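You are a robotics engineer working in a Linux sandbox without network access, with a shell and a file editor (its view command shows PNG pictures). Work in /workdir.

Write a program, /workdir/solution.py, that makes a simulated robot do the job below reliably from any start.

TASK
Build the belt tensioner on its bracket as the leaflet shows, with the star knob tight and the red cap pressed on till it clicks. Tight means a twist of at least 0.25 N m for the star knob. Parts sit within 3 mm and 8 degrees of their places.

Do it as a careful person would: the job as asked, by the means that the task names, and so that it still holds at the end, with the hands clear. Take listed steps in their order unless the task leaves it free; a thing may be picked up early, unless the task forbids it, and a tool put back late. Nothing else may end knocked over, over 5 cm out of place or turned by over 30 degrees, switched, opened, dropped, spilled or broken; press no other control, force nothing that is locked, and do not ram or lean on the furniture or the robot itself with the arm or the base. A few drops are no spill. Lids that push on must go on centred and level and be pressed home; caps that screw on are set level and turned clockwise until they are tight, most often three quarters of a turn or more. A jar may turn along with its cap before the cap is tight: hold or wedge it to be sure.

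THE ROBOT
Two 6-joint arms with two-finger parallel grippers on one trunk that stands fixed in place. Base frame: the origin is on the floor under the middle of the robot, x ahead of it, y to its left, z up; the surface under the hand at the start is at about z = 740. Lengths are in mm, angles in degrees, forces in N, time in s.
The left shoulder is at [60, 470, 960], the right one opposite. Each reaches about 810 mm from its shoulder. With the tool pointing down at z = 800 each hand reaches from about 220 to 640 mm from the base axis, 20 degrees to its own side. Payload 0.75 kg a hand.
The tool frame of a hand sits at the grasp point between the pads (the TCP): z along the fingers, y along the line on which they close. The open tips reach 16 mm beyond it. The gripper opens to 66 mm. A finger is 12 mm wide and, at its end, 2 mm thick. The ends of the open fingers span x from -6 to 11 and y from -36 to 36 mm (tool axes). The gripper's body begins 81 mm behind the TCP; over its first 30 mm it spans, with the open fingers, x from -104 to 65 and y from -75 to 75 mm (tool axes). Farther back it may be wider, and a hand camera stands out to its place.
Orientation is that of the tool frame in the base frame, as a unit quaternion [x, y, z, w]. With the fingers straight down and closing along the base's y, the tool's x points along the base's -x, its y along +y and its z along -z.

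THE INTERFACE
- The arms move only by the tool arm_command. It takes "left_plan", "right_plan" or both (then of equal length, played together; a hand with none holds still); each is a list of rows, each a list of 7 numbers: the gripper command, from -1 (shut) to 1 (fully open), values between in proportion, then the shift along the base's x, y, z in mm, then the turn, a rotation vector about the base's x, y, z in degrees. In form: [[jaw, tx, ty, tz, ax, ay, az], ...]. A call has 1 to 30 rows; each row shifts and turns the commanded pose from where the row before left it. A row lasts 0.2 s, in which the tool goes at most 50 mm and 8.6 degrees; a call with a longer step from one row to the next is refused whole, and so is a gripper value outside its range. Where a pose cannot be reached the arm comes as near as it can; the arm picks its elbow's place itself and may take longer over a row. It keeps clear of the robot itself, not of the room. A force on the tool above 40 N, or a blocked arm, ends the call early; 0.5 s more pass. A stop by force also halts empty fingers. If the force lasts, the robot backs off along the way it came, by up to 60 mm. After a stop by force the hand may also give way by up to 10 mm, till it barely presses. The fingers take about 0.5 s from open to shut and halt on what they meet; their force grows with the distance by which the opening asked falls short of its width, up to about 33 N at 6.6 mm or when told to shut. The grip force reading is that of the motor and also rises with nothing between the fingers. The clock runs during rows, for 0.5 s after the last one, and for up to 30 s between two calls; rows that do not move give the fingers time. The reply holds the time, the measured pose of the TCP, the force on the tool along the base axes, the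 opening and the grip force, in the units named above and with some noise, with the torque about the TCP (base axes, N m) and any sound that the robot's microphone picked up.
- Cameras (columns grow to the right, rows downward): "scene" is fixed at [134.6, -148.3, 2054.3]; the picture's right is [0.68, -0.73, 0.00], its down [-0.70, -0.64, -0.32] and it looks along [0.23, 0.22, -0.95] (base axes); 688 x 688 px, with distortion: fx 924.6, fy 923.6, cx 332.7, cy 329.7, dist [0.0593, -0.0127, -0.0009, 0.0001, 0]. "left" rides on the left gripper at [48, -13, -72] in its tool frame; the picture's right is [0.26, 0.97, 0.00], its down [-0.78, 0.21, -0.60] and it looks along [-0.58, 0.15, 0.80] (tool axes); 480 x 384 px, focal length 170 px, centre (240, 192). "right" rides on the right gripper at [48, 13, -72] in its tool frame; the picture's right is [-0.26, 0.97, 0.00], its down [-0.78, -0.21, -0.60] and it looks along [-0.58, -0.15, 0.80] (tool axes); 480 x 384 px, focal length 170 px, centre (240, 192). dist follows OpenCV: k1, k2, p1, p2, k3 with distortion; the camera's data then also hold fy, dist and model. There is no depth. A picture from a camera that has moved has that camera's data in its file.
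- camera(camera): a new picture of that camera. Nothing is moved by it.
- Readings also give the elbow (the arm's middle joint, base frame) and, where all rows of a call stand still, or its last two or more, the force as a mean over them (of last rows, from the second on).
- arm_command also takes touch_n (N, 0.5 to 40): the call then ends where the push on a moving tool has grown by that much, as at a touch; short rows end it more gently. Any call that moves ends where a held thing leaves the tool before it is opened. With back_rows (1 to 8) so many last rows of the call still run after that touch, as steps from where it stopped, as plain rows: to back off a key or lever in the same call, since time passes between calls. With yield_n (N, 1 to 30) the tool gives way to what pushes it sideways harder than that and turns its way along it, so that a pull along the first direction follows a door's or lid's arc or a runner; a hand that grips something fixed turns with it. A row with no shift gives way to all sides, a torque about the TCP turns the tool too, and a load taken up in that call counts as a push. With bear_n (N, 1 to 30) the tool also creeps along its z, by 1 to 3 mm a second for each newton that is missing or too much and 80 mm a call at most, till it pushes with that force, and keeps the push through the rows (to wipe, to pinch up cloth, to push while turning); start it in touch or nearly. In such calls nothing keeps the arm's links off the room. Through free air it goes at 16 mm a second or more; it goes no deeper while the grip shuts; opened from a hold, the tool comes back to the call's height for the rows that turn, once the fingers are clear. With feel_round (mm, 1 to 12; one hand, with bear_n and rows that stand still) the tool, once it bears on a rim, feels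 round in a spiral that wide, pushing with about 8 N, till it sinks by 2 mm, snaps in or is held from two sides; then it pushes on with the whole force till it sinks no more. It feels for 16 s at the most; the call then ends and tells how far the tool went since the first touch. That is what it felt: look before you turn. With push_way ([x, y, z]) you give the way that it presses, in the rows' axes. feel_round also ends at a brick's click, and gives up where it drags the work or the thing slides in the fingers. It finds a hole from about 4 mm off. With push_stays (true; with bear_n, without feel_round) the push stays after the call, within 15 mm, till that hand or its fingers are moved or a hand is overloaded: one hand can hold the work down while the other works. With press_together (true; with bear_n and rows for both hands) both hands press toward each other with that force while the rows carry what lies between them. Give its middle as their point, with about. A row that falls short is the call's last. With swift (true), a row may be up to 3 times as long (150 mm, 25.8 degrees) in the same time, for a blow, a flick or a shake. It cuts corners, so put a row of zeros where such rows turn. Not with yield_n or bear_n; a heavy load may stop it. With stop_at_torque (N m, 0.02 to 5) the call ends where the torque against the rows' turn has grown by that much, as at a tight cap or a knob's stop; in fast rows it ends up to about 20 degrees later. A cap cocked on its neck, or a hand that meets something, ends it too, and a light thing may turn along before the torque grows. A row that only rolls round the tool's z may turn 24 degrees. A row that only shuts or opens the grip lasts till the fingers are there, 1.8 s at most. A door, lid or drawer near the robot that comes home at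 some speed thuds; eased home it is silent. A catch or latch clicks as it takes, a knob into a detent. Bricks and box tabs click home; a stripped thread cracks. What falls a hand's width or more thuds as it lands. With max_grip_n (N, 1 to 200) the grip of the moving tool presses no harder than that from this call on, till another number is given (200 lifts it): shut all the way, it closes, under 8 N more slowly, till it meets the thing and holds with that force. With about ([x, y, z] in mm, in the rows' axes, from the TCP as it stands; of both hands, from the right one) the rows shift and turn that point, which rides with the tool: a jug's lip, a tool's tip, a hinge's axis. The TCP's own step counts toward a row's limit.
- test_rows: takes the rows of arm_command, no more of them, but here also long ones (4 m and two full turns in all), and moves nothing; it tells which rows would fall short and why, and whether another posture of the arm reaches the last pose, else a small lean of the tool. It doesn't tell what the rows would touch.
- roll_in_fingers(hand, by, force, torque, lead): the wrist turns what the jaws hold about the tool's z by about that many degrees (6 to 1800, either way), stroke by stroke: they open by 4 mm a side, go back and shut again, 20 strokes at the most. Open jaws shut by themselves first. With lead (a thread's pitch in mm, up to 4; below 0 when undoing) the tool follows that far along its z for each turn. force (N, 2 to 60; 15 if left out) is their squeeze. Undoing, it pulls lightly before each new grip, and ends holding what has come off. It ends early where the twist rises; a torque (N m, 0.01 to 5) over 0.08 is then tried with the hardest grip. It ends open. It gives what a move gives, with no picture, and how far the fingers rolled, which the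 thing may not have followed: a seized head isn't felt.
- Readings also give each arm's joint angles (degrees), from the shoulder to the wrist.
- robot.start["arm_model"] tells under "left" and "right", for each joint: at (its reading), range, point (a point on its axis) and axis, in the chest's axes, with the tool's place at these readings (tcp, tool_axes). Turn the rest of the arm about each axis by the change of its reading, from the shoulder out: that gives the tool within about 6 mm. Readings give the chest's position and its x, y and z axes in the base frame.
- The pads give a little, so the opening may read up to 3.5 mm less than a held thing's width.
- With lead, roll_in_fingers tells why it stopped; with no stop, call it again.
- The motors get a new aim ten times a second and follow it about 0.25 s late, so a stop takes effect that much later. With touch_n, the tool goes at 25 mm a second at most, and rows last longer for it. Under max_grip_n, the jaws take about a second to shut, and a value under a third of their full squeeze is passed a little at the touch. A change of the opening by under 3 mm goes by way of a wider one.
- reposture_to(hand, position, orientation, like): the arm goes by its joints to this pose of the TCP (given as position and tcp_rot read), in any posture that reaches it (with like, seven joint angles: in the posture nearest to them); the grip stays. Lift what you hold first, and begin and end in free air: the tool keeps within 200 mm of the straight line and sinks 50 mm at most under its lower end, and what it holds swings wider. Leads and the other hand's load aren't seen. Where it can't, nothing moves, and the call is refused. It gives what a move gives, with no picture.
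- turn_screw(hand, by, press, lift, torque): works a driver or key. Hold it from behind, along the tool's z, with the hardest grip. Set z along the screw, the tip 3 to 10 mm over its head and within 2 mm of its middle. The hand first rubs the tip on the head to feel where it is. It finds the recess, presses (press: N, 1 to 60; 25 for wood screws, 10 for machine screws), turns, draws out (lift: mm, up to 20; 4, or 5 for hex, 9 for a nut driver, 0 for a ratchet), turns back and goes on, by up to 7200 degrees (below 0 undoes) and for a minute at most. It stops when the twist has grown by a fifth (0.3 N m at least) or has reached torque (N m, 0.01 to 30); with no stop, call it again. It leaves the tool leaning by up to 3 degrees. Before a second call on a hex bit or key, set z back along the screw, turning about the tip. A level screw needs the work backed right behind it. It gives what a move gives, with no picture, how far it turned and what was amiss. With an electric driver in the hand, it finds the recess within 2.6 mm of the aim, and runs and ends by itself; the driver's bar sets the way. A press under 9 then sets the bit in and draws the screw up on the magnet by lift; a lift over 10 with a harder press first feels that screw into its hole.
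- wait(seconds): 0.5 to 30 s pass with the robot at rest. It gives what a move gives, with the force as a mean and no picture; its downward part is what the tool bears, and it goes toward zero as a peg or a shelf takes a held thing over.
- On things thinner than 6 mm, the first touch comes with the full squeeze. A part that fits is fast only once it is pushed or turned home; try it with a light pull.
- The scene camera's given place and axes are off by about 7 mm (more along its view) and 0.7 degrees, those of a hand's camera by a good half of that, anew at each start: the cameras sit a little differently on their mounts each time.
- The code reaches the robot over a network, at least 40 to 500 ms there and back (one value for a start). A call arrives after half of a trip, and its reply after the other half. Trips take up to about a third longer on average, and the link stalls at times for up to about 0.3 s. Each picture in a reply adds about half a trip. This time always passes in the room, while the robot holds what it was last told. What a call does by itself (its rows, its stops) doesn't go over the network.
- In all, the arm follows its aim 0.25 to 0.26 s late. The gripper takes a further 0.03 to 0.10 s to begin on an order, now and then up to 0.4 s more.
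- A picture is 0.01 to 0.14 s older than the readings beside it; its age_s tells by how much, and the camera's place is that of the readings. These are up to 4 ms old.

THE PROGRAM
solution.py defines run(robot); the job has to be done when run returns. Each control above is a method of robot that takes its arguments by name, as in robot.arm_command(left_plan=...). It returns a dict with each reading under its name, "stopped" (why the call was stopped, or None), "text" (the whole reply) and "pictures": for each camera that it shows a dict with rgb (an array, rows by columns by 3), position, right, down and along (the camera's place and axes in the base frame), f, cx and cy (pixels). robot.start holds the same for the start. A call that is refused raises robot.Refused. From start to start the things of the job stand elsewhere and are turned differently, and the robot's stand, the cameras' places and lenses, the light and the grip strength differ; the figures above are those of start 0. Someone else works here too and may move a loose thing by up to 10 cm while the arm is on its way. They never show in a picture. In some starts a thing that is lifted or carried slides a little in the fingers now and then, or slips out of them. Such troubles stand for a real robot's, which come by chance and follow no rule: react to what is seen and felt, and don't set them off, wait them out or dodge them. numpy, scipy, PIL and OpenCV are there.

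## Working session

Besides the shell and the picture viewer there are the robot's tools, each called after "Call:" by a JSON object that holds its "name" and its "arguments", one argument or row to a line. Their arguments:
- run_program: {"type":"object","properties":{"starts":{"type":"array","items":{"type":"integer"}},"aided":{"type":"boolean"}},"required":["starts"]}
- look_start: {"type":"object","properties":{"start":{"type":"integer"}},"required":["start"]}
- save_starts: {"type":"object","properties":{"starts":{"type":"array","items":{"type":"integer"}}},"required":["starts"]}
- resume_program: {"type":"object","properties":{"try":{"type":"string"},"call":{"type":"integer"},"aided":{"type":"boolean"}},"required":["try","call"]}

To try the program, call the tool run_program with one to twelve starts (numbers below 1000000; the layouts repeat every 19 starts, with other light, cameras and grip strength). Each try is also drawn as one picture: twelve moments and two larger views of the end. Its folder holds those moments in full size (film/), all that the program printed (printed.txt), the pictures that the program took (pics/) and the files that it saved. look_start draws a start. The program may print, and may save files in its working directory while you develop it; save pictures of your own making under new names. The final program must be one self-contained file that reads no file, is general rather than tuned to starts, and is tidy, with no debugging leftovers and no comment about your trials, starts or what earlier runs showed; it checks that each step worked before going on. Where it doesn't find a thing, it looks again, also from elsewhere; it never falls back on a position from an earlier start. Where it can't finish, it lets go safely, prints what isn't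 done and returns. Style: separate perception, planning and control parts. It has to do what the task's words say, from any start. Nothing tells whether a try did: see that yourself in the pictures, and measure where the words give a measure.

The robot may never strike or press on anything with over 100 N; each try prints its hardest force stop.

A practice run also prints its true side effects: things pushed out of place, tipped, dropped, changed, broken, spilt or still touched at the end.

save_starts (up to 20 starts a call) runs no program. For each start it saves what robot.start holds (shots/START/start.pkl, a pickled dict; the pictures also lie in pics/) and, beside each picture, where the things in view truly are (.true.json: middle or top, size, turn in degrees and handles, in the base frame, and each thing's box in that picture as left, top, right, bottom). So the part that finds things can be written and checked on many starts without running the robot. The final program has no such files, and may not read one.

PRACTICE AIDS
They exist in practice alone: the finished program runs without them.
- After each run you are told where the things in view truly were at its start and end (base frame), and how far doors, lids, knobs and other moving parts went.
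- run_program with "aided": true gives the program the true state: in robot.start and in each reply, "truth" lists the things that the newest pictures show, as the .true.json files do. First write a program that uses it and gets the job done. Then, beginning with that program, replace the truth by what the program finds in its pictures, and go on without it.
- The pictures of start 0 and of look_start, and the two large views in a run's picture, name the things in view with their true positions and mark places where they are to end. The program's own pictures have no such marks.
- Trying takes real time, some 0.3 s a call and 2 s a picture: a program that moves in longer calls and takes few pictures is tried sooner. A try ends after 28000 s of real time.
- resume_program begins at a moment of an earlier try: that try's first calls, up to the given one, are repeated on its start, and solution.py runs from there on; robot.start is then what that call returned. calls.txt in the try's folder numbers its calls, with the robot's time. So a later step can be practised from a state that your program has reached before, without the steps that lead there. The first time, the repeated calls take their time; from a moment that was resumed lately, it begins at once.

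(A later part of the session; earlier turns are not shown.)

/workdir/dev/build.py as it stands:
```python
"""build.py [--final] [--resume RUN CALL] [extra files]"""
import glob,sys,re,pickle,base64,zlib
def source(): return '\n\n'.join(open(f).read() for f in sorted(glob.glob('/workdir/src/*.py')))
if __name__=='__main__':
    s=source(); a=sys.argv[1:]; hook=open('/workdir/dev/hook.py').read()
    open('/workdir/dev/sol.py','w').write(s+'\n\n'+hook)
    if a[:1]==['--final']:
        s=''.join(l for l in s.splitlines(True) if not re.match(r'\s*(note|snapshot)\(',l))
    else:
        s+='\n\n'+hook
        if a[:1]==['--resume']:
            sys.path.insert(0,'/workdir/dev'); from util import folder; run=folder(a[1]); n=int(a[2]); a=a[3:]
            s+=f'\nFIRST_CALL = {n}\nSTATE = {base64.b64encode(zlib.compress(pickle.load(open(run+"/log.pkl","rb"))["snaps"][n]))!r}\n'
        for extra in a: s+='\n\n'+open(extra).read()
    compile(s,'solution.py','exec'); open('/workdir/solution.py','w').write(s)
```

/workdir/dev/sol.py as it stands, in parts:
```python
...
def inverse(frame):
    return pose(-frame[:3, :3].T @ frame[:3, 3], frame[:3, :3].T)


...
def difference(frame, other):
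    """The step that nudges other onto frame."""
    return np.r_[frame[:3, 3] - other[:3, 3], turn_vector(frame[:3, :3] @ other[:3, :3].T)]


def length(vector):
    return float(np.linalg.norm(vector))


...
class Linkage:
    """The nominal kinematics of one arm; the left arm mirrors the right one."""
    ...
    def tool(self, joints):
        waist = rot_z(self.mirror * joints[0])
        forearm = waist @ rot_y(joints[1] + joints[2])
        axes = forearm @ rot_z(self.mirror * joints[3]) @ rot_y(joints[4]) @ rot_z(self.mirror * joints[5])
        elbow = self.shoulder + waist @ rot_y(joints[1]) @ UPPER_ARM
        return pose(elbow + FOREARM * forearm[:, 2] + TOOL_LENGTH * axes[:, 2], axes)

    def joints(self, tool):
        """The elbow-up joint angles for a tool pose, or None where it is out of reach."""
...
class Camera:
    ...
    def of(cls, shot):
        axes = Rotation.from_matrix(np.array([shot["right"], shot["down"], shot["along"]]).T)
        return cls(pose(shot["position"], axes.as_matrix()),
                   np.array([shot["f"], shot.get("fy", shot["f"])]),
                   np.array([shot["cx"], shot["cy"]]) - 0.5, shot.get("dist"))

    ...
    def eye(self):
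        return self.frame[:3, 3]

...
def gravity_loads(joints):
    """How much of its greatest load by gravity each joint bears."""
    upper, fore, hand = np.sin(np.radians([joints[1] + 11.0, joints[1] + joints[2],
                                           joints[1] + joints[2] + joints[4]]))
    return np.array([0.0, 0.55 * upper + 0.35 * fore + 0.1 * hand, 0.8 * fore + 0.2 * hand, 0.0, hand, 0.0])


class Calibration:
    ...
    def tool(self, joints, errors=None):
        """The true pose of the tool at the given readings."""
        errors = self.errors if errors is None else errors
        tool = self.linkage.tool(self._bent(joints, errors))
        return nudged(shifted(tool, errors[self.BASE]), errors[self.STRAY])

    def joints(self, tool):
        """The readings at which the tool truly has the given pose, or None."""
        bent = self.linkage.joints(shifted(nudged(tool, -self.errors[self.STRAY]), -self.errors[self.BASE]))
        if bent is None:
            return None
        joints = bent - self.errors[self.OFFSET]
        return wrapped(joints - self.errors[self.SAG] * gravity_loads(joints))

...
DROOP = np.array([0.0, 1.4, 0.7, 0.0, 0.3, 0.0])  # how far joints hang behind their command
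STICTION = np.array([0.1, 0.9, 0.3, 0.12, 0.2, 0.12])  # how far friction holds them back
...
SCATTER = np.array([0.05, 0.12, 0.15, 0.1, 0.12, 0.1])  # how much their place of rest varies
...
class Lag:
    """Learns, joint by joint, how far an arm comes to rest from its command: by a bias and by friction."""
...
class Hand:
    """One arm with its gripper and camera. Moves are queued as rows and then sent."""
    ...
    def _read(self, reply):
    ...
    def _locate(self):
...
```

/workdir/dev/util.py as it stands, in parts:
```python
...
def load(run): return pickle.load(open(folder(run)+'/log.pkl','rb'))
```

```bash
cd /workdir && cat dev/hook.py; cat dev/util.py; cat dev/ed.py; sed -n 130,175p runs/035_*210/printed.txt | cut -c1-220; grep -n -B6 -A6 "stopped on its way" runs/035_*211/printed.txt | cut -c1-220
```

```text
# ---- development hook
import pickle, io, base64, time, traceback, zlib
np.set_printoptions(linewidth=200, suppress=True, precision=2)
LOG = []; FITS = []
class ROBOT: n = 0; truth = None; t0 = 0
class Proxy:
    def __init__(s, r): s.r = r; s.start = r.start; s.Refused = r.Refused; s.n = globals().get('FIRST_CALL', 0); s.t0 = time.time(); s.truth = None; s.last = r.start
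    def __getattr__(s, name):
        def call(**k):
            o = getattr(s.r, name)(**k); s.n += 1
            H = {h.name: dict(command=h.command.copy(), aim=h.aim.copy(), drag=h.lag.drag.copy(), sizes=h.lag.sizes.copy(), pressing=h.pressing, errors=h.calibration.errors.copy()) for h in JOB.hands} if 'JOB' in globals() else {}
            LOG.append((s.n, name, k, o, H))
            if 'truth' in o: s.truth = o['truth']
            if 'left_position' in o: s.last = o
            ex = {a: b for a, b in o.items() if not a.startswith(('left_', 'right_', 'chest', 'text', 'truth', 'pict', 'time_s', 'taken')) and 'allow' not in a and 'so far' not in a and b is not None}
            if ex: print('  !', s.n, name, ex)
            return o
        return call
class _P(pickle.Pickler):
    def persistent_id(s, o):
        if isinstance(o, Proxy): return ('robot', '')
        if isinstance(o, Kind): return ('kind', o.name)
        if o is AXLE_HANDLE: return ('class', 'AXLE_HANDLE')
        if isinstance(o, type) and o.__module__ == Kind.__module__ and globals().get(o.__name__) is o: return ('class', o.__name__)
class _U(pickle.Unpickler):
    def persistent_load(s, p):
        return ROBOT if p[0] == 'robot' else globals()[p[1]] if p[0] == 'class' else [k for k in EDGES_OF if k.name == p[1]][0]
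def freeze(o):
    f = io.BytesIO(); _P(f).dump(o); return f.getvalue()
def thaw(b): return _U(io.BytesIO(b)).load()
SNAPS = {}
def snapshot(tag):
    SNAPS[ROBOT.n] = freeze(JOB); print(f'== call {ROBOT.n} real {time.time() - ROBOT.t0:.0f}s: {tag}')
def note(*a): print(f'[{ROBOT.n}]', *[round(x, 2) if isinstance(x, float) else x.ravel() if isinstance(x, np.ndarray) else x for x in a])
def fits(n=1): return ' '.join(f"{f['matched']}/{f['shown']}" for f in FITS[-n:])
def listing(parts): return [(p.kind.name.split()[-1], p.middle[:2].round()) for p in parts]
def truth_of(name):
    return [(t['centre'], t['foot_top_z'], t['yaw'], t['tilt']) for t in (ROBOT.truth or []) if t['name'] == name]
_refine = EdgeFit.refine
def _logged(s, *a, **k):
    _refine(s, *a, **k); tr = s._trace(s.unknowns, s.hidden); off, ok = tr.search(2) if len(tr.points) else (np.zeros(0), np.zeros(0, bool)); c = s.view(s.unknowns)
    FITS.append(dict(n=ROBOT.n, model=s.model.__name__, pixels=tr.pixels, off=off, ok=ok, matched=s.matched, shown=s.shown, hidden=np.packbits(s.hidden), view=c.frame, focal=c.focal, centre=c.centre, camera=s.picture.camera.frame, sd=np.sqrt(np.diag(s.covariance))))
    return s
EdgeFit.refine = _logged
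def run(robot):
    global ROBOT, JOB
    ROBOT = Proxy(robot); LOG.append((ROBOT.n, 'start', {}, robot.start, {}))
    try:
        JOB = thaw(zlib.decompress(base64.b64decode(STATE))) if 'STATE' in globals() else Job(ROBOT)
        globals().get('experiment', Job.run)(JOB)
    except Exception:
        traceback.print_exc(file=__import__('sys').stdout)
    finally:
        snapshot('end'); pickle.dump(dict(log=LOG, fits=FITS, snaps=SNAPS), open('log.pkl', 'wb'))
    if globals().get('QUIET', True): print(' ' * 3000)
import numpy as np, cv2, pickle, json
def proj(p,P):
    P=np.asarray(P,float)-p['position']
    x=P@p['right'];y=P@p['down'];z=P@p['along']; x=x/z;y=y/z
    if 'dist' in p:
        k1,k2,p1,p2,k3=p['dist']; r=x*x+y*y; g=1+k1*r+k2*r*r+k3*r**3
        x,y=x*g+2*p1*x*y+p2*(r+2*x*x),y*g+p1*(r+2*y*y)+2*p2*x*y
    return np.stack([p['f']*x+p['cx'],p.get('fy',p['f'])*y+p['cy']],-1)
def ortho(p,z,x0,x1,y0,y1,s=1):
    X,Y=np.meshgrid(np.arange(x1,x0,-s),np.arange(y1,y0,-s),indexing='ij')
    uv=proj(p,np.stack([X,Y,X*0+z],-1)).astype(np.float32)
    return cv2.remap(p['rgb'],uv[...,0],uv[...,1],cv2.INTER_CUBIC)
def truth(i):
    T={}
    for j in ([i,19] if i%19==0 else [i]):
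      for c in ['scene','left','right']:
        for t in json.load(open(f'/workdir/shots/{j%19 if j!=19 else 19}/pics/000_{c}.true.json'))['things']:
            T[(t['name'],tuple(t['centre']))]=t
    return list(T.values())
def grid(ims,n):
    ims=list(ims)
    while len(ims)%n: ims.append(np.zeros_like(ims[0]))
    return np.vstack([np.hstack(ims[i:i+n]) for i in range(0,len(ims),n)])
def folder(run):
    import glob
    r,_,s=str(run).partition('_'); return glob.glob(f'/workdir/runs/{int(r):03d}_start{s or "*"}')[0]
def load(run): return pickle.load(open(folder(run)+'/log.pkl','rb'))
def sub(f,*pairs):
    import glob
    f=glob.glob('/workdir/src/%s*'%f)[0] if f[0].isdigit() else f
    s=open(f).read()
    for a,b in zip(pairs[::2],pairs[1::2]):
        assert a in s,a
        s=s.replace(a,b)
    open(f,'w').write(s)
def between(f,a,b,new):
    import glob
    f=glob.glob('/workdir/src/%s*'%f)[0] if f[0].isdigit() else f
    s=open(f).read(); i=s.index(a); j=s.index(b,i) if b else len(s)
    open(f,'w').write(s[:i]+new+s[j:])
[173] turned 90.0 0.08 0.0 [2.0, -0.6, 0.0] [-13.68 -20.72  -0.5   -0.08  -0.68  12.28]
Trouble: the star knob is not on the stud.
== call 173 real 707s: trouble
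== call 174 real 709s: star knob
[176] overview [505.62 196.88] [('bearing', array([385., 166.])), ('bearing', array([424., -54.])), ('cap', array([596.,  99.])), ('spacer', array([ 361., -145.])), ('idler', array([ 590., -144.]))]
[178] seated 121/121 67/72 [ -0.14   0.23   0.61   0.08   0.38 -21.46] [([520.0, 195.0, 789.0], [778.0, 801.0], 68.0, 0)]
== call 178 real 718s: tighten
[178] stroke left -22 13
Trouble: the left arm was stopped on its way.
== call 179 real 721s: trouble
== call 180 real 723s: star knob
[182] overview [505.62 196.88] [('bearing', array([385., 166.])), ('bearing', array([424., -54.])), ('cap', array([596.,  99.])), ('spacer', array([ 361., -145.])), ('idler', array([ 590., -144.]))]
[184] seated 126/126 65/72 [ -0.05   0.2    0.37   0.25   0.34 -21.42] [([520.0, 195.0, 789.0], [778.0, 801.0], 68.0, 0)]
== call 184 real 731s: tighten
[184] stroke left -22 10
Trouble: the left arm was stopped on its way.
== call 185 real 734s: trouble
== call 186 real 735s: star knob
[188] overview [505.62 196.88] [('bearing', array([385., 166.])), ('bearing', array([424., -54.])), ('cap', array([596.,  99.])), ('spacer', array([ 361., -145.])), ('idler', array([ 590., -144.]))]
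[190] seated 147/147 66/72 [ -0.15   0.13   0.55   0.43   0.39 -21.11] [([520.0, 195.0, 789.0], [778.0, 801.0], 68.0, 0)]
== call 190 real 747s: tighten
[190] stroke left -15 10
[192] bracket 149/149
[194] turned 90.0 0.27 35.6 [-10.9, 4.5, -0.2] [-1.68 -0.95  1.14 -3.05 -0.57  0.9 ]
[196] turned 180.0 0.28 34.2 [-11.5, 3.4, 0.1] [-5.86 -8.17  1.84 -3.64 -0.45 -0.02]
[198] turned 270.0 0.33 34.2 [-12.5, 2.5, -2.9] [-5.56 -7.37  1.86 -3.51 -0.35  0.37]
[200] turned 360.0 0.26 34.6 [-12.5, 4.9, 0.7] [-4.76 -6.27  1.57 -3.3  -0.49  0.38]
[202] turned 450.0 0.27 34.9 [-11.6, 2.8, -2.0] [-4.85 -5.95  2.23 -3.36 -0.3  -0.31]
[204] turned 540.0 0.29 34.7 [-12.0, 3.1, -0.7] [-4.65 -5.85  1.9  -3.14 -0.55  0.22]
[206] turned 630.0 0.27 34.9 [-12.9, 4.7, 0.9] [-4.48 -5.81  1.83 -3.54 -0.37  0.12]
[208] turned 720.0 0.24 35.1 [-12.4, 3.6, -1.2] [-4.67 -5.77  1.58 -3.34 -0.27 -0.06]
[210] turned 810.0 0.21 34.4 [-13.4, 3.8, 0.4] [-5.57 -7.46  1.68 -3.52 -0.24 -0.15]
[212] turned 900.0 0.24 34.2 [-12.6, 4.7, 0.3] [-5.27 -7.27  1.59 -3.46 -0.34 -0.15]
  ! 214 arm_command {'stopped': 'stopped in row 14 (left hand): the held thing left the tool; the commanded pose is now the measured one', 'stopped in row 14 (left hand)': 'the held thing left the tool; the commanded pos
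[214] turned 990.0 0.04 0.0 [2.4, -0.9, 0.2] [-12.95 -21.01   4.92  -3.87  -0.76  -2.2 ]
Trouble: the star knob is not on the stud.
== call 214 real 858s: trouble
== call 215 real 860s: star knob
[217] overview [505.62 196.88] [('bearing', array([385., 166.])), ('bearing', array([424., -54.])), ('cap', array([596.,  99.])), ('spacer', array([ 361., -145.])), ('idler', array([ 590., -144.]))]
Trouble: the left arm was stopped on its way.
== call 218 real 872s: trouble
Not done: fitting the star knob, axle spacer, sealed bearing, flanged idler, sealed bearing, retaining cap.
== call 220 real 877s: end
                                                                                                                                                                                                                            
180-[236] seated 13/112 5/112 None [([595.0, -206.0, 755.0], [740.0, 770.0], 6.0, 0)]
181-[236] seated 5/112 8/112 None [([595.0, -206.0, 755.0], [740.0, 770.0], 6.0, 0)]
182-[236] seated 8/112 8/112 None [([595.0, -206.0, 755.0], [740.0, 770.0], 6.0, 0)]
183-[236] plan flanged idler right (36, 240, array([539.98,  -8.01, 779.5 ]), np.float64(0.47))
184-[238] locate flanged idler 72/79 [ 572.19 -260.11  740.  ] [-7.05 41.45  0.04 -0.03 -0.01  0.  ] [([595.0, -206.0, 755.0], [740.0, 770.0], 6.0, 0)]
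185-[238] plan flanged idler right (36, 300, array([539.98,  -8.01, 779.5 ]), np.float64(0.44))
186:Trouble: the right arm was stopped on its way.
187-== call 240 real 784s: trouble
188-== call 241 real 786s: flanged idler
189-[243] seated 117/117 13/103 None [([595.0, -206.0, 755.0], [740.0, 770.0], 6.0, 0)]
190-[243] seated 13/103 12/99 None [([595.0, -206.0, 755.0], [740.0, 770.0], 6.0, 0)]
191-[243] seated 12/99 12/99 None [([595.0, -206.0, 755.0], [740.0, 770.0], 6.0, 0)]
192-[243] seated 12/99 11/75 None [([595.0, -206.0, 755.0], [740.0, 770.0], 6.0, 0)]
```

```bash
cd /workdir && cat > dev/lag.py <<'E'
import sys; sys.path.insert(0,'dev')
from util import *
np.set_printoptions(linewidth=220,suppress=True,precision=1)
L=load(sys.argv[1])['log']; h=sys.argv[2]; a,b=int(sys.argv[3]),int(sys.argv[4])
for n,name,k,o,H in L:
    if a<=n<=b and name=='arm_command' and h+'_plan' in k:
        print(n,len(k[h+'_plan']),'J',np.delete(o[h+'_joint angles'],2),'cmd',H[h]['command'],'bias',H[h]['sizes'][:,0],'P' if H[h]['pressing'] else '',(o['stopped'] or '')[:60],[x[:50] for x in o if 'reach' in x])
E
python3 dev/lag.py 35_211 right 215 246; echo; python3 dev/lag.py 35_210 left 140 192
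```

```text
215 6 J [ 40.4  60.7  46.4  11.4  40.1 159. ] cmd [ 40.2  60.4  45.4  11.6  40.8 159.2] bias [-0.2 -0.3 -0.3  0.2  0.8 -0.1] P  []
216 5 J [ 40.4  61.4  46.5  11.7  39.3 158.7] cmd [ 40.2  61.2  45.6  11.8  39.9 158.9] bias [-0.2 -0.3 -0.3  0.2  0.8 -0.1] P  []
217 9 J [ 40.4  56.6  46.1  10.9  44.4 160. ] cmd [ 40.3  54.7  43.9  10.4  45.6 160.5] bias [-0.2 -0.3 -0.3  0.2  0.8 -0.1]   []
218 5 J [ 39.3  36.9  71.4  12.   47.  153.5] cmd [ 39.3  35.   70.5  12.   48.1 153.8] bias [-0.1  0.  -0.9 -0.2  1.1  0.1]   []
220 8 J [13.4 54.6 55.6 38.3 70.2 83.1] cmd [13.5 54.  54.4 38.4 70.7 83.5] bias [-0.  -0.1 -0.6 -0.3  0.9  0.3]   []
222 30 J [ 37.6  54.2  52.8 -37.7  73.7 -82.7] cmd [ 37.6  57.   53.5 -38.9  70.4 -80.3] bias [ 0.1 -0.2 -0.4 -0.2  0.4  0.7]   []
223 1 J [ 37.6  57.4  54.1 -38.8  70.2 -79.8] cmd [ 37.6  57.   53.5 -38.9  70.4 -80.3] bias [ 0.1 -0.2 -0.4 -0.2  0.4  0.7]   []
225 4 J [ 37.5  60.3  54.5 -39.4  68.  -79. ] cmd [ 37.2  59.8  54.  -39.4  68.3 -79.6] bias [-0.1 -0.2 -0.2  0.   0.5 -0.6]   []
226 2 J [ 37.3  60.6  54.5 -39.4  68.1 -79.5] cmd [ 37.   58.8  53.7 -39.   68.2 -79.8] bias [-0.3 -0.3 -0.3  0.2  0.5 -0.7]   []
227 2 J [ 37.2  60.1  54.3 -38.8  68.  -79.2] cmd [ 37.   57.5  53.7 -38.6  68.1 -79.5] bias [-0.3 -0.6 -0.3  0.4  0.3 -0.5]   []
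228 2 J [ 37.2  60.   54.3 -38.9  68.  -78.9] cmd [ 37.   57.5  53.7 -38.6  68.1 -79.5] bias [-0.2 -0.6 -0.5  0.3  0.5 -0.5] P  []
229 4 J [ 37.2  57.6  54.3 -38.1  70.2 -80.8] cmd [ 37.1  54.9  53.9 -37.8  70.6 -81.2] bias [-0.2 -0.6 -0.5  0.3  0.5 -0.5]   []
231 15 J [  39.5   57.3   49.8  -30.6   63.5 -103.8] cmd [  45.2   56.1   39.2  -11.3   49.  -160.1] bias [-0.2 -0.6 -0.3  0.3  0.3 -0.4]  stopped in row 8 (right hand): the held thing left the tool; []
232 5 J [  39.4   56.1   49.7  -30.3   66.  -104.7] cmd [  39.3   53.    47.6  -29.5   66.1 -105.7] bias [-0.2 -0.6 -0.3  0.3  0.3 -0.4]   []
233 8 J [  48.4   38.1   69.4  -20.1   50.8 -136.9] cmd [  47.8   35.9   67.   -18.1   51.5 -138.5] bias [-0.1 -1.  -0.8  0.5 -0.3 -0.7]   []
235 3 J [  47.3   48.8   51.9  -17.3   58.1 -140.5] cmd [  46.8   48.9   47.5  -15.3   59.8 -142.3] bias [-0.6 -0.3 -1.9  1.6  0.9 -1.4]   []
237 8 J [  28.9   40.5   83.7  -42.3   33.1 -112.3] cmd [  28.7   37.7   82.4  -39.4   32.8 -115.2] bias [-0.4  0.1 -2.8  1.7  1.3 -1.5]   []
239 30 J [21.4 37.8 84.1 25.9 30.5 54.5] cmd [ 19.2  42.5  80.9  44.8  29.4 110.3] bias [-0.2 -0.8 -1.4  2.9  0.3 -2.8]   []
240 11 J [ 19.6  42.9  84.1  47.4  26.  106.3] cmd [ 19.2  42.5  80.9  44.8  29.4 110.3] bias [-0.2 -0.8 -1.4  2.9  0.3 -2.8]   []
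241 6 J [ 19.6  40.5  84.1  42.4  27.9 112. ] cmd [ 19.4  38.4  80.7  41.1  31.5 114.2] bias [-0.2 -0.2 -2.7 -3.   3.8  4.3]   []
242 6 J [ 40.   36.2  72.7   8.4  46.8 157.5] cmd [ 39.3  34.8  67.9  10.1  50.5 156.7] bias [-0.3 -0.1 -2.7 -1.8  3.6  2.8]   []
244 3 J [ 39.6  45.9  57.   10.8  52.1 155.2] cmd [ 38.9  46.9  51.   12.4  56.4 155. ] bias [-0.8  0.5 -3.6  1.5  3.5 -0.6]   []
246 30 J [ 34.2  44.3  71.8 -27.1  43.3 -56.4] cmd [  33.    41.    75.7  -38.8   39.9 -111.8] bias [-0.6  1.  -4.5  1.6  4.1 -0.2]   []

140 4 J [ 31.4  46.7  66.5   0.3  65.1 -16.8] cmd [ 31.5  45.9  66.3   0.4  64.3 -19. ] bias [ 0.2  0.8 -1.5 -0.4  1.   0.3] P  []
141 26 J [ 31.1  45.   70.    0.5  62.3 160.5] cmd [ 31.2  43.4  69.1   0.4  63.  161. ] bias [ 0.2  0.8 -1.5 -0.4  1.   0.3]   []
142 6 J [ 30.8  44.9  70.1   1.1  62.1 133.8] cmd [ 30.9  44.   68.8   0.6  63.3 130.8] bias [ 0.1  0.6 -1.3 -0.2  1.1  0.4] P  []
143 4 J [ 30.2  45.2  69.5   0.9  63.  103.4] cmd [ 30.8  45.3  67.8   0.6  63.6 100.7] bias [ 0.1  0.6 -1.3 -0.2  1.1  0.4] P  []
144 4 J [29.5 46.1 67.7  0.6 63.3 72.6] cmd [30.9 45.6 67.   0.6 64.  70.7] bias [ 0.1  0.6 -1.3 -0.2  1.1  0.4] P  []
145 4 J [29.5 46.9 66.1  0.5 61.7 43.1] cmd [31.  45.8 66.6  0.6 64.3 40.8] bias [ 0.1  0.6 -1.3 -0.2  1.1  0.4] P  []
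146 6 J [29.5 45.2 65.2  0.6 65.  43.2] cmd [29.5 43.4 63.6  0.4 65.1 43.4] bias [ 0.1  0.6 -1.3 -0.2  1.1  0.4]   []
147 13 J [-10.6 -10.2  98.6   0.3  91.1  42.7] cmd [-10.  -10.9  98.9  -0.3  90.5  43.4] bias [ 0.1  0.5 -1.1 -0.2  0.3  0.2]   []
149 12 J [ 23.6  14.9 118.3  35.   27.3 114.3] cmd [ 23.8  15.2 117.7  34.3  27.3 115.4] bias [ 0.9  0.8  0.  -0.4 -0.6  0.8]   []
151 20 J [31.4 43.4 66.5  0.2 67.5 12.5] cmd [31.4 43.2 66.5 -0.1 66.9 12.2] bias [ 0.3  0.4 -0.8 -0.8  0.2  1.2]   []
153 7 J [31.1 45.6 67.5  0.5 64.6 11.4] cmd [30.9 45.  68.1  0.5 63.4 11. ] bias [-0.   0.2 -0.3 -0.3 -0.2 -0.1]   []
154 21 J [  30.    44.5   69.7   -0.3   58.8 -135. ] cmd [  31.3   42.2   69.9    0.7   62.3 -138.9] bias [ 0.   0.  -0.2 -0.1 -0.4 -0.2] P stopped in row 21 (left hand): the force on the tool passed  []
155 5 J [  29.9   43.1   68.9   -0.3   62.  -133.7] cmd [  30.    40.4   68.3   -0.4   60.9 -135.3] bias [ 0.   0.  -0.2 -0.1 -0.4 -0.2]   []
156 13 J [ -10.1  -10.3  100.2   -0.3   89.4 -134.1] cmd [  -9.9  -11.8   99.9   -0.3   89.2 -135.3] bias [ 0.2 -0.4 -0.1 -0.3 -1.  -1.4]   []
158 12 J [  39.8   15.1  116.8  -31.6   28.6 -115.4] cmd [  39.7   14.4  117.3  -33.    27.1 -116.2] bias [ 0.5  0.1 -0.6  0.  -0.4 -1. ]   []
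160 23 J [30.  49.7 54.6  2.2 80.  10.3] cmd [30.1 51.  51.1  1.6 83.   9. ] bias [-0.2 -0.6 -0.  -1.1 -1.  -1.3]   []
162 7 J [30.3 53.4 52.9  2.5 80.7 10.3] cmd [30.6 55.  47.8  2.1 84.3  8.7] bias [ 0.2  1.7 -3.7 -0.6  3.1 -1.3]   []
163 17 J [ 33.1  46.   66.3 -10.7  67.6 -85.2] cmd [  35.5   42.8   69.1  -11.    62.3 -101.1] bias [ 0.3  2.1 -4.6 -0.6  3.7 -1.5] P stopped in row 17 (left hand): the held thing left the tool; []
164 5 J [ 33.   45.4  64.5 -10.4  70.9 -85.3] cmd [ 33.3  44.1  60.4 -11.1  73.7 -87.2] bias [ 0.3  2.1 -4.6 -0.6  3.7 -1.5]   []
165 13 J [-10.8 -10.3  98.8   0.   90.8 -86.6] cmd [ -9.7 -10.4  96.4  -0.7  93.  -87.2] bias [ 0.3  1.  -3.6 -0.8  2.8 -1.7]   []
167 16 J [  40.2   16.2  116.7  -33.5   28.1 -114. ] cmd [  40.6   15.7  115.3  -34.2   29.5 -115.8] bias [ 1.4  1.5 -2.7 -1.   2.1 -0.3]   []
169 30 J [34.2 33.9 80.2 -9.7 59.2 91.4] cmd [ 31.3  41.5  67.4   0.2  67.7 159.5] bias [ 0.4 -0.3 -1.9 -0.7  1.9 -1.7]   []
170 11 J [ 31.5  42.2  68.3   0.2  67.6 161.1] cmd [ 31.3  41.5  67.4   0.2  67.7 159.5] bias [ 0.4 -0.3 -1.9 -0.7  1.9 -1.7]   []
172 7 J [ 30.8  44.6  69.5   1.1  63.1 160.6] cmd [ 30.8  43.6  69.1   0.9  63.  159.3] bias [-0.1 -0.3 -1.3  0.1  0.4 -1.8]   []
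173 14 J [33.7 44.5 69.6  0.2 62.7 86.3] cmd [31.  43.9 67.1  0.4 63.8 69.4] bias [ 0.2 -0.6 -1.  -0.3  0.3 -1.4] P stopped in row 14 (left hand): the held thing left the tool; []
174 5 J [33.7 42.9 69.1  0.2 65.2 86.2] cmd [33.9 40.  67.2  0.  65.5 84.8] bias [ 0.2 -0.6 -1.  -0.3  0.3 -1.4]   []
175 13 J [-11.  -10.5 100.2  -0.1  90.3  85.4] cmd [ -9.9 -12.1  98.7  -0.5  90.7  84.8] bias [ 0.2 -0.7 -1.2 -0.4  0.4 -1.3]   []
177 11 J [ 23.   15.3 117.7  38.8  28.3 110.1] cmd [ 24.3  14.1 116.4  34.3  27.8 114.2] bias [ 1.4 -0.2 -1.5 -0.4  0.  -0.5]   []
179 18 J [ 37.6  32.   89.4 -25.7  38.3  57.8] cmd [ 37.4  31.   88.4 -23.6  38.1  53.3] bias [ 1.3 -1.1 -1.6 -4.6 -0.2  3.9]   []
180 6 J [ 37.6  30.1  88.5 -24.8  40.8  56.2] cmd [ 37.3  27.2  86.5 -22.4  41.1  51.6] bias [-0.3 -0.7 -1.2  2.   0.2 -4.4]   []
181 13 J [-10.4 -10.7 100.9   1.5  89.5  53.1] cmd [-10.4 -12.1  98.7   2.4  90.6  51.7] bias [-0.3 -0.7 -1.3  2.3  0.4 -4.6]   []
183 11 J [ 22.1  15.9 116.7  39.8  28.8 109.2] cmd [ 23.2  14.4 115.8  35.7  28.5 113.1] bias [ 0.3  0.1 -2.   0.8  0.7 -1.4]   []
185 20 J [ 34.3  30.   93.2 -15.1  31.6  28.1] cmd [ 34.1  29.   91.9 -12.   32.1  23. ] bias [ 1.1 -1.3 -1.3 -4.1  0.1  3.6]   []
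186 6 J [ 34.4  27.7  92.8 -14.5  34.1  27.2] cmd [ 34.1  25.3  90.1 -11.   35.4  21.7] bias [-0.2 -0.7 -1.3  3.1  1.  -5. ]   []
187 12 J [-10.2 -10.7 100.4   1.8  90.1  23.7] cmd [-10.4 -11.9  98.4   3.4  91.4  21.8] bias [-0.3 -0.5 -1.6  3.3  1.2 -5.2]   []
189 27 J [ 41.5  17.3 114.7 -36.3  33.7 -95.5] cmd [  42.    17.1  111.5  -34.    37.7 -100. ] bias [-0.   0.1 -2.   1.7  1.1 -2. ]   []
191 20 J [32.1 33.8 84.9  0.3 44.8  1.2] cmd [31.7 33.1 83.   2.6 46.5 -2.4] bias [ 0.5 -0.1 -3.3  2.2  4.2 -4.2]   []
```

```bash
cd /workdir && cat src/50_calibration.py src/55_sight.py; cat dev/stats.py
```

```text
# =====================================================================================
# Perception: where a hand and its camera really are
# =====================================================================================


def gravity_loads(joints):
    """How much of its greatest load by gravity each joint bears."""
    upper, fore, hand = np.sin(np.radians([joints[1] + 11.0, joints[1] + joints[2],
                                           joints[1] + joints[2] + joints[4]]))
    return np.array([0.0, 0.55 * upper + 0.35 * fore + 0.1 * hand, 0.8 * fore + 0.2 * hand, 0.0, hand, 0.0])


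class Calibration:
    """The errors of one arm's readings and of its camera, learnt from pictures."""
    OFFSET, SAG, MOUNT, LENS, BASE, STRAY = (slice(0, 6), slice(6, 12), slice(12, 18), slice(18, 21),
                                             slice(21, 24), slice(24, 30))
    SPREAD = np.r_[[0.7, 0.7, 0.8, 3.0, 1.2, 3.0], [0.4] * 6, [3.0, 3.0, 7.0], [0.35] * 3, [1.5, 0.5, 0.5],
                   [20.0, 20.0, 1.0], [0.2] * 3, [0.07] * 3]

    def __init__(self, linkage, camera):
        self.linkage, self.lens = linkage, camera
        self.errors = np.zeros(len(self.SPREAD))
        self.covariance = np.diag(self.SPREAD ** 2)

    def _bent(self, joints, errors):
        return joints + errors[self.OFFSET] + errors[self.SAG] * gravity_loads(joints)

    def tool(self, joints, errors=None):
        """The true pose of the tool at the given readings."""
        errors = self.errors if errors is None else errors
        tool = self.linkage.tool(self._bent(joints, errors))
        return nudged(shifted(tool, errors[self.BASE]), errors[self.STRAY])

    def joints(self, tool):
        """The readings at which the tool truly has the given pose, or None."""
        bent = self.linkage.joints(shifted(nudged(tool, -self.errors[self.STRAY]), -self.errors[self.BASE]))
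        if bent is None:
            return None
        joints = bent - self.errors[self.OFFSET]
        return wrapped(joints - self.errors[self.SAG] * gravity_loads(joints))

    def camera(self, tool, errors=None):
        """The hand's camera, with the tool at the given pose."""
        errors = self.errors if errors is None else errors
        lens = errors[self.LENS]
        return Camera(tool @ self.linkage.mount @ nudged(np.eye(4), errors[self.MOUNT]),
                      self.lens.focal + lens[0], self.lens.centre + lens[1:])

    def _adopt(self, fit, support, matched):
        if fit.support < support or fit.matched < matched:
            return False
        self.errors, self.covariance = self.errors + fit.unknowns, fit.covariance
        return True

    def learn_from_fingers(self, picture, gap):
        def model(eye):
            edges = []
            for side in (-1, 1):
                y = side * gap / 2
                edges.append(line_edge((8.03, y + side * 3.46, 13.0), (13.62, y + side * 14.91, -14.0),
                                       (1, 0, 0), LIGHT, 16))
                if side * (y - eye[1]) > 3.0:
                    edges.append(line_edge((-2.76, y + side * 0.19, 14.0), (-16.06, y + side * 3.76, -24.0),
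                                           (0, -side, 0), LIGHT, 16))
                    edges.append(line_edge((-1.5, y + side * 0.07, 15.37), (5.5, y - side * 0.24, 15.37),
                                           (0, -side, 0), LIGHT, 6))
            return np.vstack(edges)

        fit = EdgeFit(picture, picture.cover([], 0), model,
                      lambda step: self.camera(np.eye(4), self.errors + step), self.covariance)
        return self._adopt(fit.sweep(16).refine((10, 8, 5, 3, 2, 2)), 0.8, 30)

    def learn_from_bracket(self, picture, hidden, joints, bracket, span):
        self.errors[self.STRAY] = 0.0
        self.covariance[self.STRAY] = self.covariance[:, self.STRAY] = 0.0
        self.covariance[self.STRAY, self.STRAY] = np.diag(self.SPREAD[self.STRAY] ** 2)

        def view(step):
            errors = self.errors + step
            return self.camera(inverse(bracket) @ self.tool(joints, errors), errors)

        fit = EdgeFit(picture, hidden, bracket_edges, view, self.covariance)
        if self.covariance[self.BASE, self.BASE].max() > 12.0 ** 2:
            shoulder, roll = np.eye(len(self.errors))[[1, 5]]
            fit.sweep(55, [a * shoulder + b * roll for a in (-1.2, 0, 1.2) for b in range(-9, 10, 3)])
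        else:
            fit.sweep(span)
        return self._adopt(fit.refine((7, 5, 4, 3, 2, 2)), 0.8, 30)
# =====================================================================================
# Perception: what is known of the bench, and what a hand's picture adds to it
# =====================================================================================


class Bench:
    """The bracket, what stands behind it, the loose parts and those already mounted."""

    def __init__(self):
        self.bracket = None
        self.backdrop = []
        self.loose = []
        self.mounted = []
        self.refuted = []  # sightings that a close look did not bear out

    def known(self, kind):
        return [part for part in self.loose if part.kind is kind]

    def needed(self, kind):
        return sum(step.kind is kind for step in STEPS[len(self.mounted):])

    def complete(self):
        return self.bracket is not None and all(len(self.known(kind)) >= self.needed(kind) for kind in EDGES_OF)

    def take_in(self, view):
        """Brings what is known up to date with a plan view."""
        if self.bracket is None:
            self.bracket = view.bracket()
        if self.bracket is not None:
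            self.loose = [part for part in self.loose if view.bareness(part.middle) < 0.98]
            for part in view.parts(self.bracket):
                if self.needed(part.kind) and all(other.kind is not part.kind or apart(part.middle, other.middle) > 30
                                                  for other in self.loose + self.refuted):
                    self.loose.append(part)

    def besides(self, part):
        """The loose parts other than this one, under whatever name it may have been listed."""
        return [other for other in self.loose if part is None or apart(other.middle, part.middle) > 20]

    def mount(self, part):
        self.mounted.append(part)
        self.loose = [other for other in self.besides(part) if self.needed(other.kind)]

    def place_of(self, step):
        x, y, _ = self.bracket[:3, 3]
        if step.on_axle:
            x, y, _ = apply(self.mounted[1].frame, (AXLE_AT, 0.0, 0.0))
        return pose((x, y, BENCH + step.seat), rot_z(ARM_YAW))

    def posts(self, left_out=None):
        """Upright cylinders (x, y, radius, top) that enclose everything on the bench."""
        posts = list(self.backdrop)
        for part in self.besides(left_out) + self.mounted:
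            for hull, (_, _, radius, _) in zip(part.hulls(), part.cylinders()):
                posts.append((*hull[:, :2].mean(0), radius, hull[:, 2].max()))
        if self.bracket is not None:
            plate = [(x, y, 20.0, PLATE_TOP + 3) for x in (-30, 0, 30) for y in np.linspace(-115, 25, 6)]
            posts += [(*self.bracket[:2, 3] + (x, y), radius, BENCH + top) for x, y, radius, top in
                      plate + [(0.0, 0.0, POST_RADIUS, STUD_TOP), (0.0, -PIN_AT, 7.0, PIN_TOP)]]
        return np.array(posts).reshape(-1, 4)


class Sight:
    """One picture of a hand's camera."""

    def __init__(self, picture, calibration, joints, gap):
        self.picture, self.calibration, self.joints, self.gap = picture, calibration, joints, gap
        self._place_camera()

    def _place_camera(self):
        self.tool = self.calibration.tool(self.joints)
        self.picture.camera = self.calibration.camera(self.tool)

    def hidden(self, hulls, margin):
        return self.picture.cover(finger_hulls(self.tool, self.gap) + list(hulls), margin)

    def gauge_fingers(self):
        seen = self.calibration.learn_from_fingers(self.picture, self.gap)
        self._place_camera()
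        return seen

    def gauge_bracket(self, bracket, hiding, span=6):
        self._place_camera()
        seen = self.calibration.learn_from_bracket(self.picture, self.hidden(hiding, 4), self.joints, bracket, span)
        self._place_camera()
        return seen

    def measure(self, part, models, spread, span=0, turns=(0 * UP,), hiding=(), support=0.6):
        """The part's frame as the picture shows it, or None.

        spread tells how far the given frame may be off; the first search goes over span pixels
        and over the given turns.
        """
        camera, pivot = self.picture.camera, part.middle

        def view(step):
            return replace(camera, frame=inverse(nudged(part.frame, step, pivot)) @ camera.frame)

        spread = np.array(spread, float)
        fit = EdgeFit(self.picture, self.hidden(hiding, 2), models[part.kind], view,
                      np.diag(spread ** 2) if spread.ndim == 1 else spread @ spread.T)
        if span:
            fit.sweep(span, [np.r_[np.zeros(3), vector] for vector in turns])
        fit.refine()
        return nudged(part.frame, fit.unknowns, pivot) if fit.support > support and fit.matched > 18 else None

    def plan_view(self, hiding):
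        """The bench round the hand."""
        x, y = self.tool[:2, 3]
        area = (max(WORK_AREA[0], x - 260), min(WORK_AREA[1], x + 260), y - 260, y + 260)
        return PlanView(self.picture, self.hidden(hiding, 4), area)


def gauge_all(sights, bracket, hiding):
    """Calibrates a hand from several pictures, the highest first; tells whether enough of them fit."""
    sights, counts = sorted(sights, key=lambda sight: -sight.tool[2, 3] * sight.gap), []
    for gauge in (Sight.gauge_fingers, lambda sight: sight.gauge_bracket(bracket, hiding, 20)):
        left = sights
        for _ in range(2):
            left = [sight for sight in left if not gauge(sight)]
        counts.append(len(sights) - len(left))
    return min(counts) >= 2
import sys,glob,re,numpy as np
np.set_printoptions(precision=1,suppress=True,linewidth=200)
from collections import defaultdict
G=defaultdict(list);S=defaultdict(list);W=defaultdict(list);big=[];D=defaultdict(list)
for d in sorted(sum((glob.glob('runs/%03d*'%int(a)) for a in sys.argv[1:]),[])):
    name=''
    for l in open(d+'/printed.txt'):
        m=re.match(r'\[\d+\] plan \w+ (\w+)',l)
        if m: name=m[1]
        m=re.match(r'\[(\d+)\] at grip \[(.*)\]',l)
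        if m:
            v=np.array(m[2].split(),float); G[name].append([np.hypot(*v[:2]),v[2]])
            if np.linalg.norm(v[:3])>2.6: big.append((d.split('start')[1],m[1],name,*v[:3].round(1).tolist()))
        m=re.match(r'\[(\d+)\] closed (\S+)',l)
        if m: W[name].append(float(m[2]))
        if ': aligned' in l: D[name].append(0)
        if '] down' in l and D[name]: D[name][-1]+=1
        m=re.match(r'\[(\d+)\] seated \S+ (\S+) (None|\[.*?\])',l)
        if m: S[name].append('N%s:%s(%s)'%(d.split('start')[1],m[1],m[2]) if m[3]=='None' else '%.1f'%float(m[3][1:-1].split()[2]))
for k in G: print(k,'grip xy/z pct10,50,90',np.percentile(G[k],[10,50,90],axis=0).T.ravel(),'gap',np.percentile(W[k],[10,50,90]),'downs',*D[k],'\n    seated',*S[k])
print(*big)
```

```bash
cd /workdir && cat > dev/lag2.py <<'E'
import sys; sys.path.insert(0,'dev')
from util import *
import glob,os
import sol
from sol import *
if not os.path.exists('dev/lagdata.pkl'):
    D={}
    for d in sorted(glob.glob('runs/03[45]_*')):
        L=pickle.load(open(d+'/log.pkl','rb'))['log']; st=L[0][3]
        for h in 'left','right':
            class R: start=st
            hand=Hand(R,h,[]); seq=[('reset',)]
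            for i,(n,name,k,o,H) in enumerate(L[1:],1):
                if name=='camera' and k['camera']==h:
                    hand.misreading=difference(Camera.of(o['pictures'][h]).frame@inverse(hand.linkage.mount),hand.reading); hand._locate()
                if name=='arm_command' and h+'_plan' in k:
                    hand._read(o)
                    if o['stopped'] or any('out of reach' in x for x in o): seq.append(('reset',)); continue
                    nxt=L[i+1] if i+1<len(L) else None
                    if len(k[h+'_plan'])==30 and nxt and nxt[1]=='arm_command' and h+'_plan' in nxt[2] and (nxt[4][h]['command']==H[h]['command']).all(): continue
                    seq.append(('P' if H[h]['pressing'] else 'L',n,H[h]['command'],H[h]['drag'],hand.joints.copy(),H[h]['aim']))
            D[d[5:]+h[0]]=(hand.linkage.shoulder,seq)
    pickle.dump(D,open('dev/lagdata.pkl','wb'))
D=pickle.load(open('dev/lagdata.pkl','rb'))
class Lag2:
    def __init__(s,link,q=0.003,q0=0.5,off=(6,6,9,1,1,1),b0=0.2,qo=0.0):
        s.link=link; s.q=q; s.q0=q0; s.off=np.array(off,float); s.qo=qo
        s.x=np.r_[np.zeros(12),STICTION]; s.P=np.diag(np.r_[np.zeros(6),np.ones(6)*b0**2,(0.05+0.15*STICTION)**2]); s.drag=np.zeros(6)
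    def eff(s,j):
        t=s.link.tool(j); J=np.array([difference(s.link.tool(j+e),t) for e in np.eye(6)*0.5]).T*2
        J[3:]=t[:3,:3].T@J[3:]
        return np.c_[np.linalg.inv(J),np.eye(6),np.diag(s.drag)]
    def command_for(s,j): return j-DROOP*gravity_loads(j)+s.eff(j)@s.x
    def moved(s,c): s.P[6:12,6:12]+=np.eye(6)*s.q*abs(c).max(); s.P[:6,:6]+=np.diag(s.off**2)*s.qo*abs(c).max()
    def forget(s): s.P[:6]=s.P[:,:6]=0; s.P[:6,:6]=np.diag(s.off**2)
    def learn(s,c,j):
        s.P[6:12,6:12]+=np.diag(s.q0*SCATTER**2); H=s.eff(j); K=s.P@H.T@np.linalg.inv(H@s.P@H.T+np.diag(SCATTER**2))
        s.x+=K@(c-s.command_for(j)); s.x[12:]=np.clip(s.x[12:],0.5*STICTION,STICTION+0.3); s.P-=K@H@s.P
def test(make,show=None):
    E=[]
    for key,(sh,seq) in D.items():
        link=Linkage(sh); lag=make(link); last=None; fresh=True
        for e in seq:
            if e[0]=='reset': lag.forget(); fresh=True; continue
            _,n,c,drag,j,aim=e
            far=0 if last is None else abs(aim-last).max()
            lag.moved(np.ones(6)*far*1.2); lag.drag=drag; last=j
            if e[0]=='L':
                d=difference(link.tool(lag.command_for(j)),link.tool(c))
                if not fresh: E.append((far,length(d[:2]),abs(d[2]),length(d[3:])))
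                lag.learn(c,j); fresh=False
                if key==show: print(n,round(far),d.round(1),lag.x.round(1))
    E=np.array(E)
    return ' | '.join(' '.join(str(np.percentile(E[m,k],[50,90,99]).round(2)) for k in (1,2,3)) for m in (E[:,0]<8,E[:,0]>=8))
if __name__=='__main__':
    print('old',test(lambda l:Lag()))
    for kw in [dict(),dict(q=0.0005),dict(q=0.0001),dict(q=0.0005,q0=0.2),dict(q=0.0005,qo=1e-4)]:
        print(kw,test(lambda l:Lag2(l,**kw)))
E
python3 dev/build.py && time python3 dev/lag2.py
```

```text
old [1.44 2.8  4.56] [1.27 3.52 6.31] [0.4  0.74 1.09] | [1.76 4.35 8.67] [1.32 4.53 8.2 ] [0.5  1.07 2.34]
{} [1.43 2.81 4.62] [1.23 3.38 6.32] [0.39 0.72 1.06] | [1.67 3.84 6.59] [1.23 4.04 7.17] [0.43 0.84 1.22]
{'q': 0.0005} [1.4  2.77 4.44] [1.27 3.4  6.64] [0.39 0.72 1.04] | [1.59 3.6  6.48] [1.18 3.74 6.07] [0.4  0.77 1.1 ]
{'q': 0.0001} [1.36 2.75 4.29] [1.29 3.43 6.71] [0.38 0.71 1.05] | [1.52 3.44 6.29] [1.14 3.56 5.72] [0.37 0.73 1.05]
{'q': 0.0005, 'q0': 0.2} [1.4  2.79 4.53] [1.26 3.35 6.6 ] [0.39 0.72 1.04] | [1.56 3.61 6.45] [1.17 3.82 6.15] [0.4  0.76 1.1 ]
{'q': 0.0005, 'qo': 0.0001} [1.41 2.78 4.47] [1.24 3.38 6.37] [0.39 0.72 1.04] | [1.54 3.53 6.37] [1.16 3.66 6.07] [0.39 0.74 1.16]
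real	0m34.931s
user	0m33.937s
sys	0m0.641s
```

```bash
cd /workdir && cat > dev/lag3.py <<'E'
from lag2 import *
for kw in [dict(q=0,q0=0,b0=0,qo=1e-4),dict(q=0,q0=0,b0=0.2,qo=1e-4),dict(q=0,q0=0.5),dict(q=0,q0=0.2),dict(q=0,q0=0.05),dict(q=0.00003,q0=0.1),dict(q=0,q0=0.2,off=(3,3,6,.5,.5,.5)),dict(q=0,q0=0.2,b0=0),dict(q=0,q0=0.2,off=(10,10,10,2,2,2))]:
    print(kw,test(lambda l:Lag2(l,**kw)))
test(lambda l:Lag2(l,q=0,q0=0.2),'035_start211r')
E
PYTHONPATH=dev python3 dev/lag3.py | cut -c1-200 | awk 'NR<=9 || NR%3==0'
```

```text
Traceback (most recent call last):
  File "/workdir/dev/lag3.py", line 1, in <module>
    from lag2 import *
  File "/workdir/dev/lag2.py", line 2, in <module>
    from util import *
  File "/workdir/dev/util.py", line 1, in <module>
    import numpy as np, cv2, pickle, json
ModuleNotFoundError: No module named 'cv2'
```

```bash
cd /workdir && python3 dev/lag3.py | cut -c1-200 | awk 'NR<=9 || NR%3==0'
```

```text
{'q': 0, 'q0': 0, 'b0': 0, 'qo': 0.0001} [1.39 2.85 4.36] [1.34 3.44 6.23] [0.37 0.67 1.03] | [1.31 3.1  5.14] [1.06 3.5  5.43] [0.34 0.65 0.95]
{'q': 0, 'q0': 0, 'b0': 0.2, 'qo': 0.0001} [1.41 2.87 4.3 ] [1.31 3.31 6.47] [0.37 0.68 1.03] | [1.33 3.17 5.22] [1.08 3.46 5.35] [0.35 0.66 0.97]
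{'q': 0, 'q0': 0.5} [1.36 2.68 4.36] [1.32 3.47 6.59] [0.38 0.7  1.05] | [1.47 3.35 6.07] [1.1  3.45 5.6 ] [0.36 0.71 1.02]
{'q': 0, 'q0': 0.2} [1.37 2.74 4.19] [1.31 3.43 6.55] [0.38 0.69 1.04] | [1.41 3.29 5.8 ] [1.08 3.43 5.43] [0.35 0.69 0.98]
{'q': 0, 'q0': 0.05} [1.39 2.8  4.52] [1.34 3.53 6.41] [0.37 0.68 1.04] | [1.39 3.23 5.49] [1.08 3.47 5.53] [0.34 0.67 0.96]
{'q': 3e-05, 'q0': 0.1} [1.36 2.75 4.28] [1.29 3.46 6.61] [0.38 0.68 1.03] | [1.43 3.31 6.16] [1.08 3.43 5.46] [0.35 0.69 0.98]
{'q': 0, 'q0': 0.2, 'off': (3, 3, 6, 0.5, 0.5, 0.5)} [1.37 2.74 4.19] [1.31 3.45 6.56] [0.38 0.69 1.04] | [1.41 3.29 5.77] [1.08 3.42 5.42] [0.35 0.68 0.96]
{'q': 0, 'q0': 0.2, 'b0': 0} [1.37 2.69 4.11] [1.29 3.44 6.56] [0.38 0.68 1.02] | [1.39 3.21 5.96] [1.06 3.35 5.54] [0.35 0.68 0.95]
{'q': 0, 'q0': 0.2, 'off': (10, 10, 10, 2, 2, 2)} [1.37 2.74 4.19] [1.31 3.43 6.55] [0.38 0.69 1.04] | [1.41 3.29 5.86] [1.08 3.46 5.47] [0.35 0.69 0.98]
6 119 [ 0.1  0.3 -1.6 -0.  -0.1  0.3] [ 0.1  1.   0.6 -0.1 -0.1  0.1 -0.2 -0.   0.1 -0.   0.1  0.   0.1  0.7  0.4  0.1  0.2  0.2]
12 64 [-0.9  1.8  1.4 -0.1 -1.   0. ] [ 0.1 -0.5  4.2  0.  -0.1  0.2 -0.1  0.4  0.1  0.  -0.2 -0.   0.1  0.8  0.5  0.3  0.2  0.2]
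173 3 [ 0.5 -1.5 -0.4 -0.1 -0.5 -0.5] [ 0.9 -1.2  4.   0.1 -0.1  0.3  0.   0.2  0.2 -0.2  0.   0.1  0.1  0.8  0.5  0.2  0.2  0.2]
180 1 [-0.1  0.2  0.8 -0.2  0.2 -0.5] [ 1.5 -1.8  3.6  0.1 -0.1  0.4  0.1 -0.   0.3 -0.  -0.1 -0.2  0.1  0.9  0.4  0.3  0.2  0.3]
192 68 [ 0.1 -3.8 -1.  -0.2  0.4 -0.1] [ 1.3 -1.4  3.2  0.  -0.1  0.3  0.1 -0.1  0.1 -0.  -0.  -0.1  0.1  0.8  0.4  0.3  0.3  0.3]
197 0 [ 0.9  1.9  0.1  0.3 -0.   0.1] [ 1.3 -1.5  3.3  0.  -0.1  0.3  0.  -0.   0.1 -0.2  0.  -0.   0.1  0.8  0.4  0.3  0.3  0.3]
201 3 [-0.8  0.1 -2.   0.1  0.5  0.1] [ 1.3 -1.5  3.4  0.  -0.1  0.3  0.1 -0.2  0.2 -0.3 -0.   0.1  0.1  0.9  0.4  0.3  0.2  0.3]
206 1 [ 2.9 -0.7  2.7  0.5 -0.3 -0.2] [ 1.1 -1.2  3.9  0.1 -0.1  0.3  0.1  0.   0.1 -0.2  0.2  0.1  0.1  0.9  0.4  0.3  0.2  0.2]
217 5 [-0.9 -0.2  0.5  0.2  0.   0. ] [ 1.1 -1.2  4.1  0.1 -0.1  0.3  0.   0.1 -0.2 -0.1  0.2 -0.1  0.1  0.9  0.5  0.3  0.2  0.2]
223 166 [-0.   0.6  0.6  0.4 -0.3 -0.2] [ 1.2 -1.1  4.2  0.  -0.1  0.3  0.1  0.1 -0.  -0.1  0.1 -0.2  0.1  0.9  0.4  0.3  0.2  0.2]
227 1 [-1.  -0.3 -1.8  0.1  0.3  0. ] [ 1.4 -1.2  4.   0.  -0.1  0.3  0.  -0.1 -0.3  0.1  0.2 -0.3  0.1  0.9  0.4  0.3  0.2  0.2]
233 33 [-1.7  1.1  1.2  0.1 -0.3  0.6] [ 3.2  2.9 11.   1.3  0.1  0.6 -0.1 -0.  -0.4 -0.1  0.1 -0.1  0.1  0.9  0.4  0.2  0.2  0.2]
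240 167 [ 1.1 -0.4  0.7 -0.4 -0.7  0.1] [ 3.9  3.8 13.3  1.5  0.   0.9  0.   0.1 -0.3 -0.1  0.2 -0.1  0.1  0.9  0.4  0.2  0.2  0.2]
244 17 [-0.7  1.3  0.3  0.1 -0.1  0.4] [ 4.1  4.1 12.8  1.5  0.1  0.7 -0.1  0.  -0.2  0.   0.2 -0.2  0.1  0.9  0.4  0.2  0.2  0.1]
251 4 [-1.  -2.  -2.  -0.3  0.3 -0.2] [ 4.   4.  13.3  1.5  0.2  0.7 -0.1 -0.  -0.2  0.1  0.2 -0.3  0.1  0.9  0.4  0.2  0.2  0.1]
254 0 [ 0.5  0.5  2.2  0.1 -0.3  0. ] [ 4.1  4.  13.5  1.5  0.2  0.7 -0.1  0.  -0.3  0.1  0.2 -0.4  0.1  0.9  0.4  0.2  0.2  0.1]
260 6 [-0.7  0.6  0.3  0.1  0.3  0.4] [ 4.1  3.8 13.9  1.4  0.2  0.7 -0.1 -0.  -0.1 -0.2  0.1 -0.1  0.1  0.9  0.4  0.2  0.2  0.1]
271 58 [-0.2  1.   4.1 -0.1 -0.4 -0. ] [ 3.5  3.8 12.6  1.4  0.1  0.7 -0.2  0.1 -0.2 -0.2  0.1 -0.2  0.1  0.9  0.5  0.2  0.2  0.1]
```

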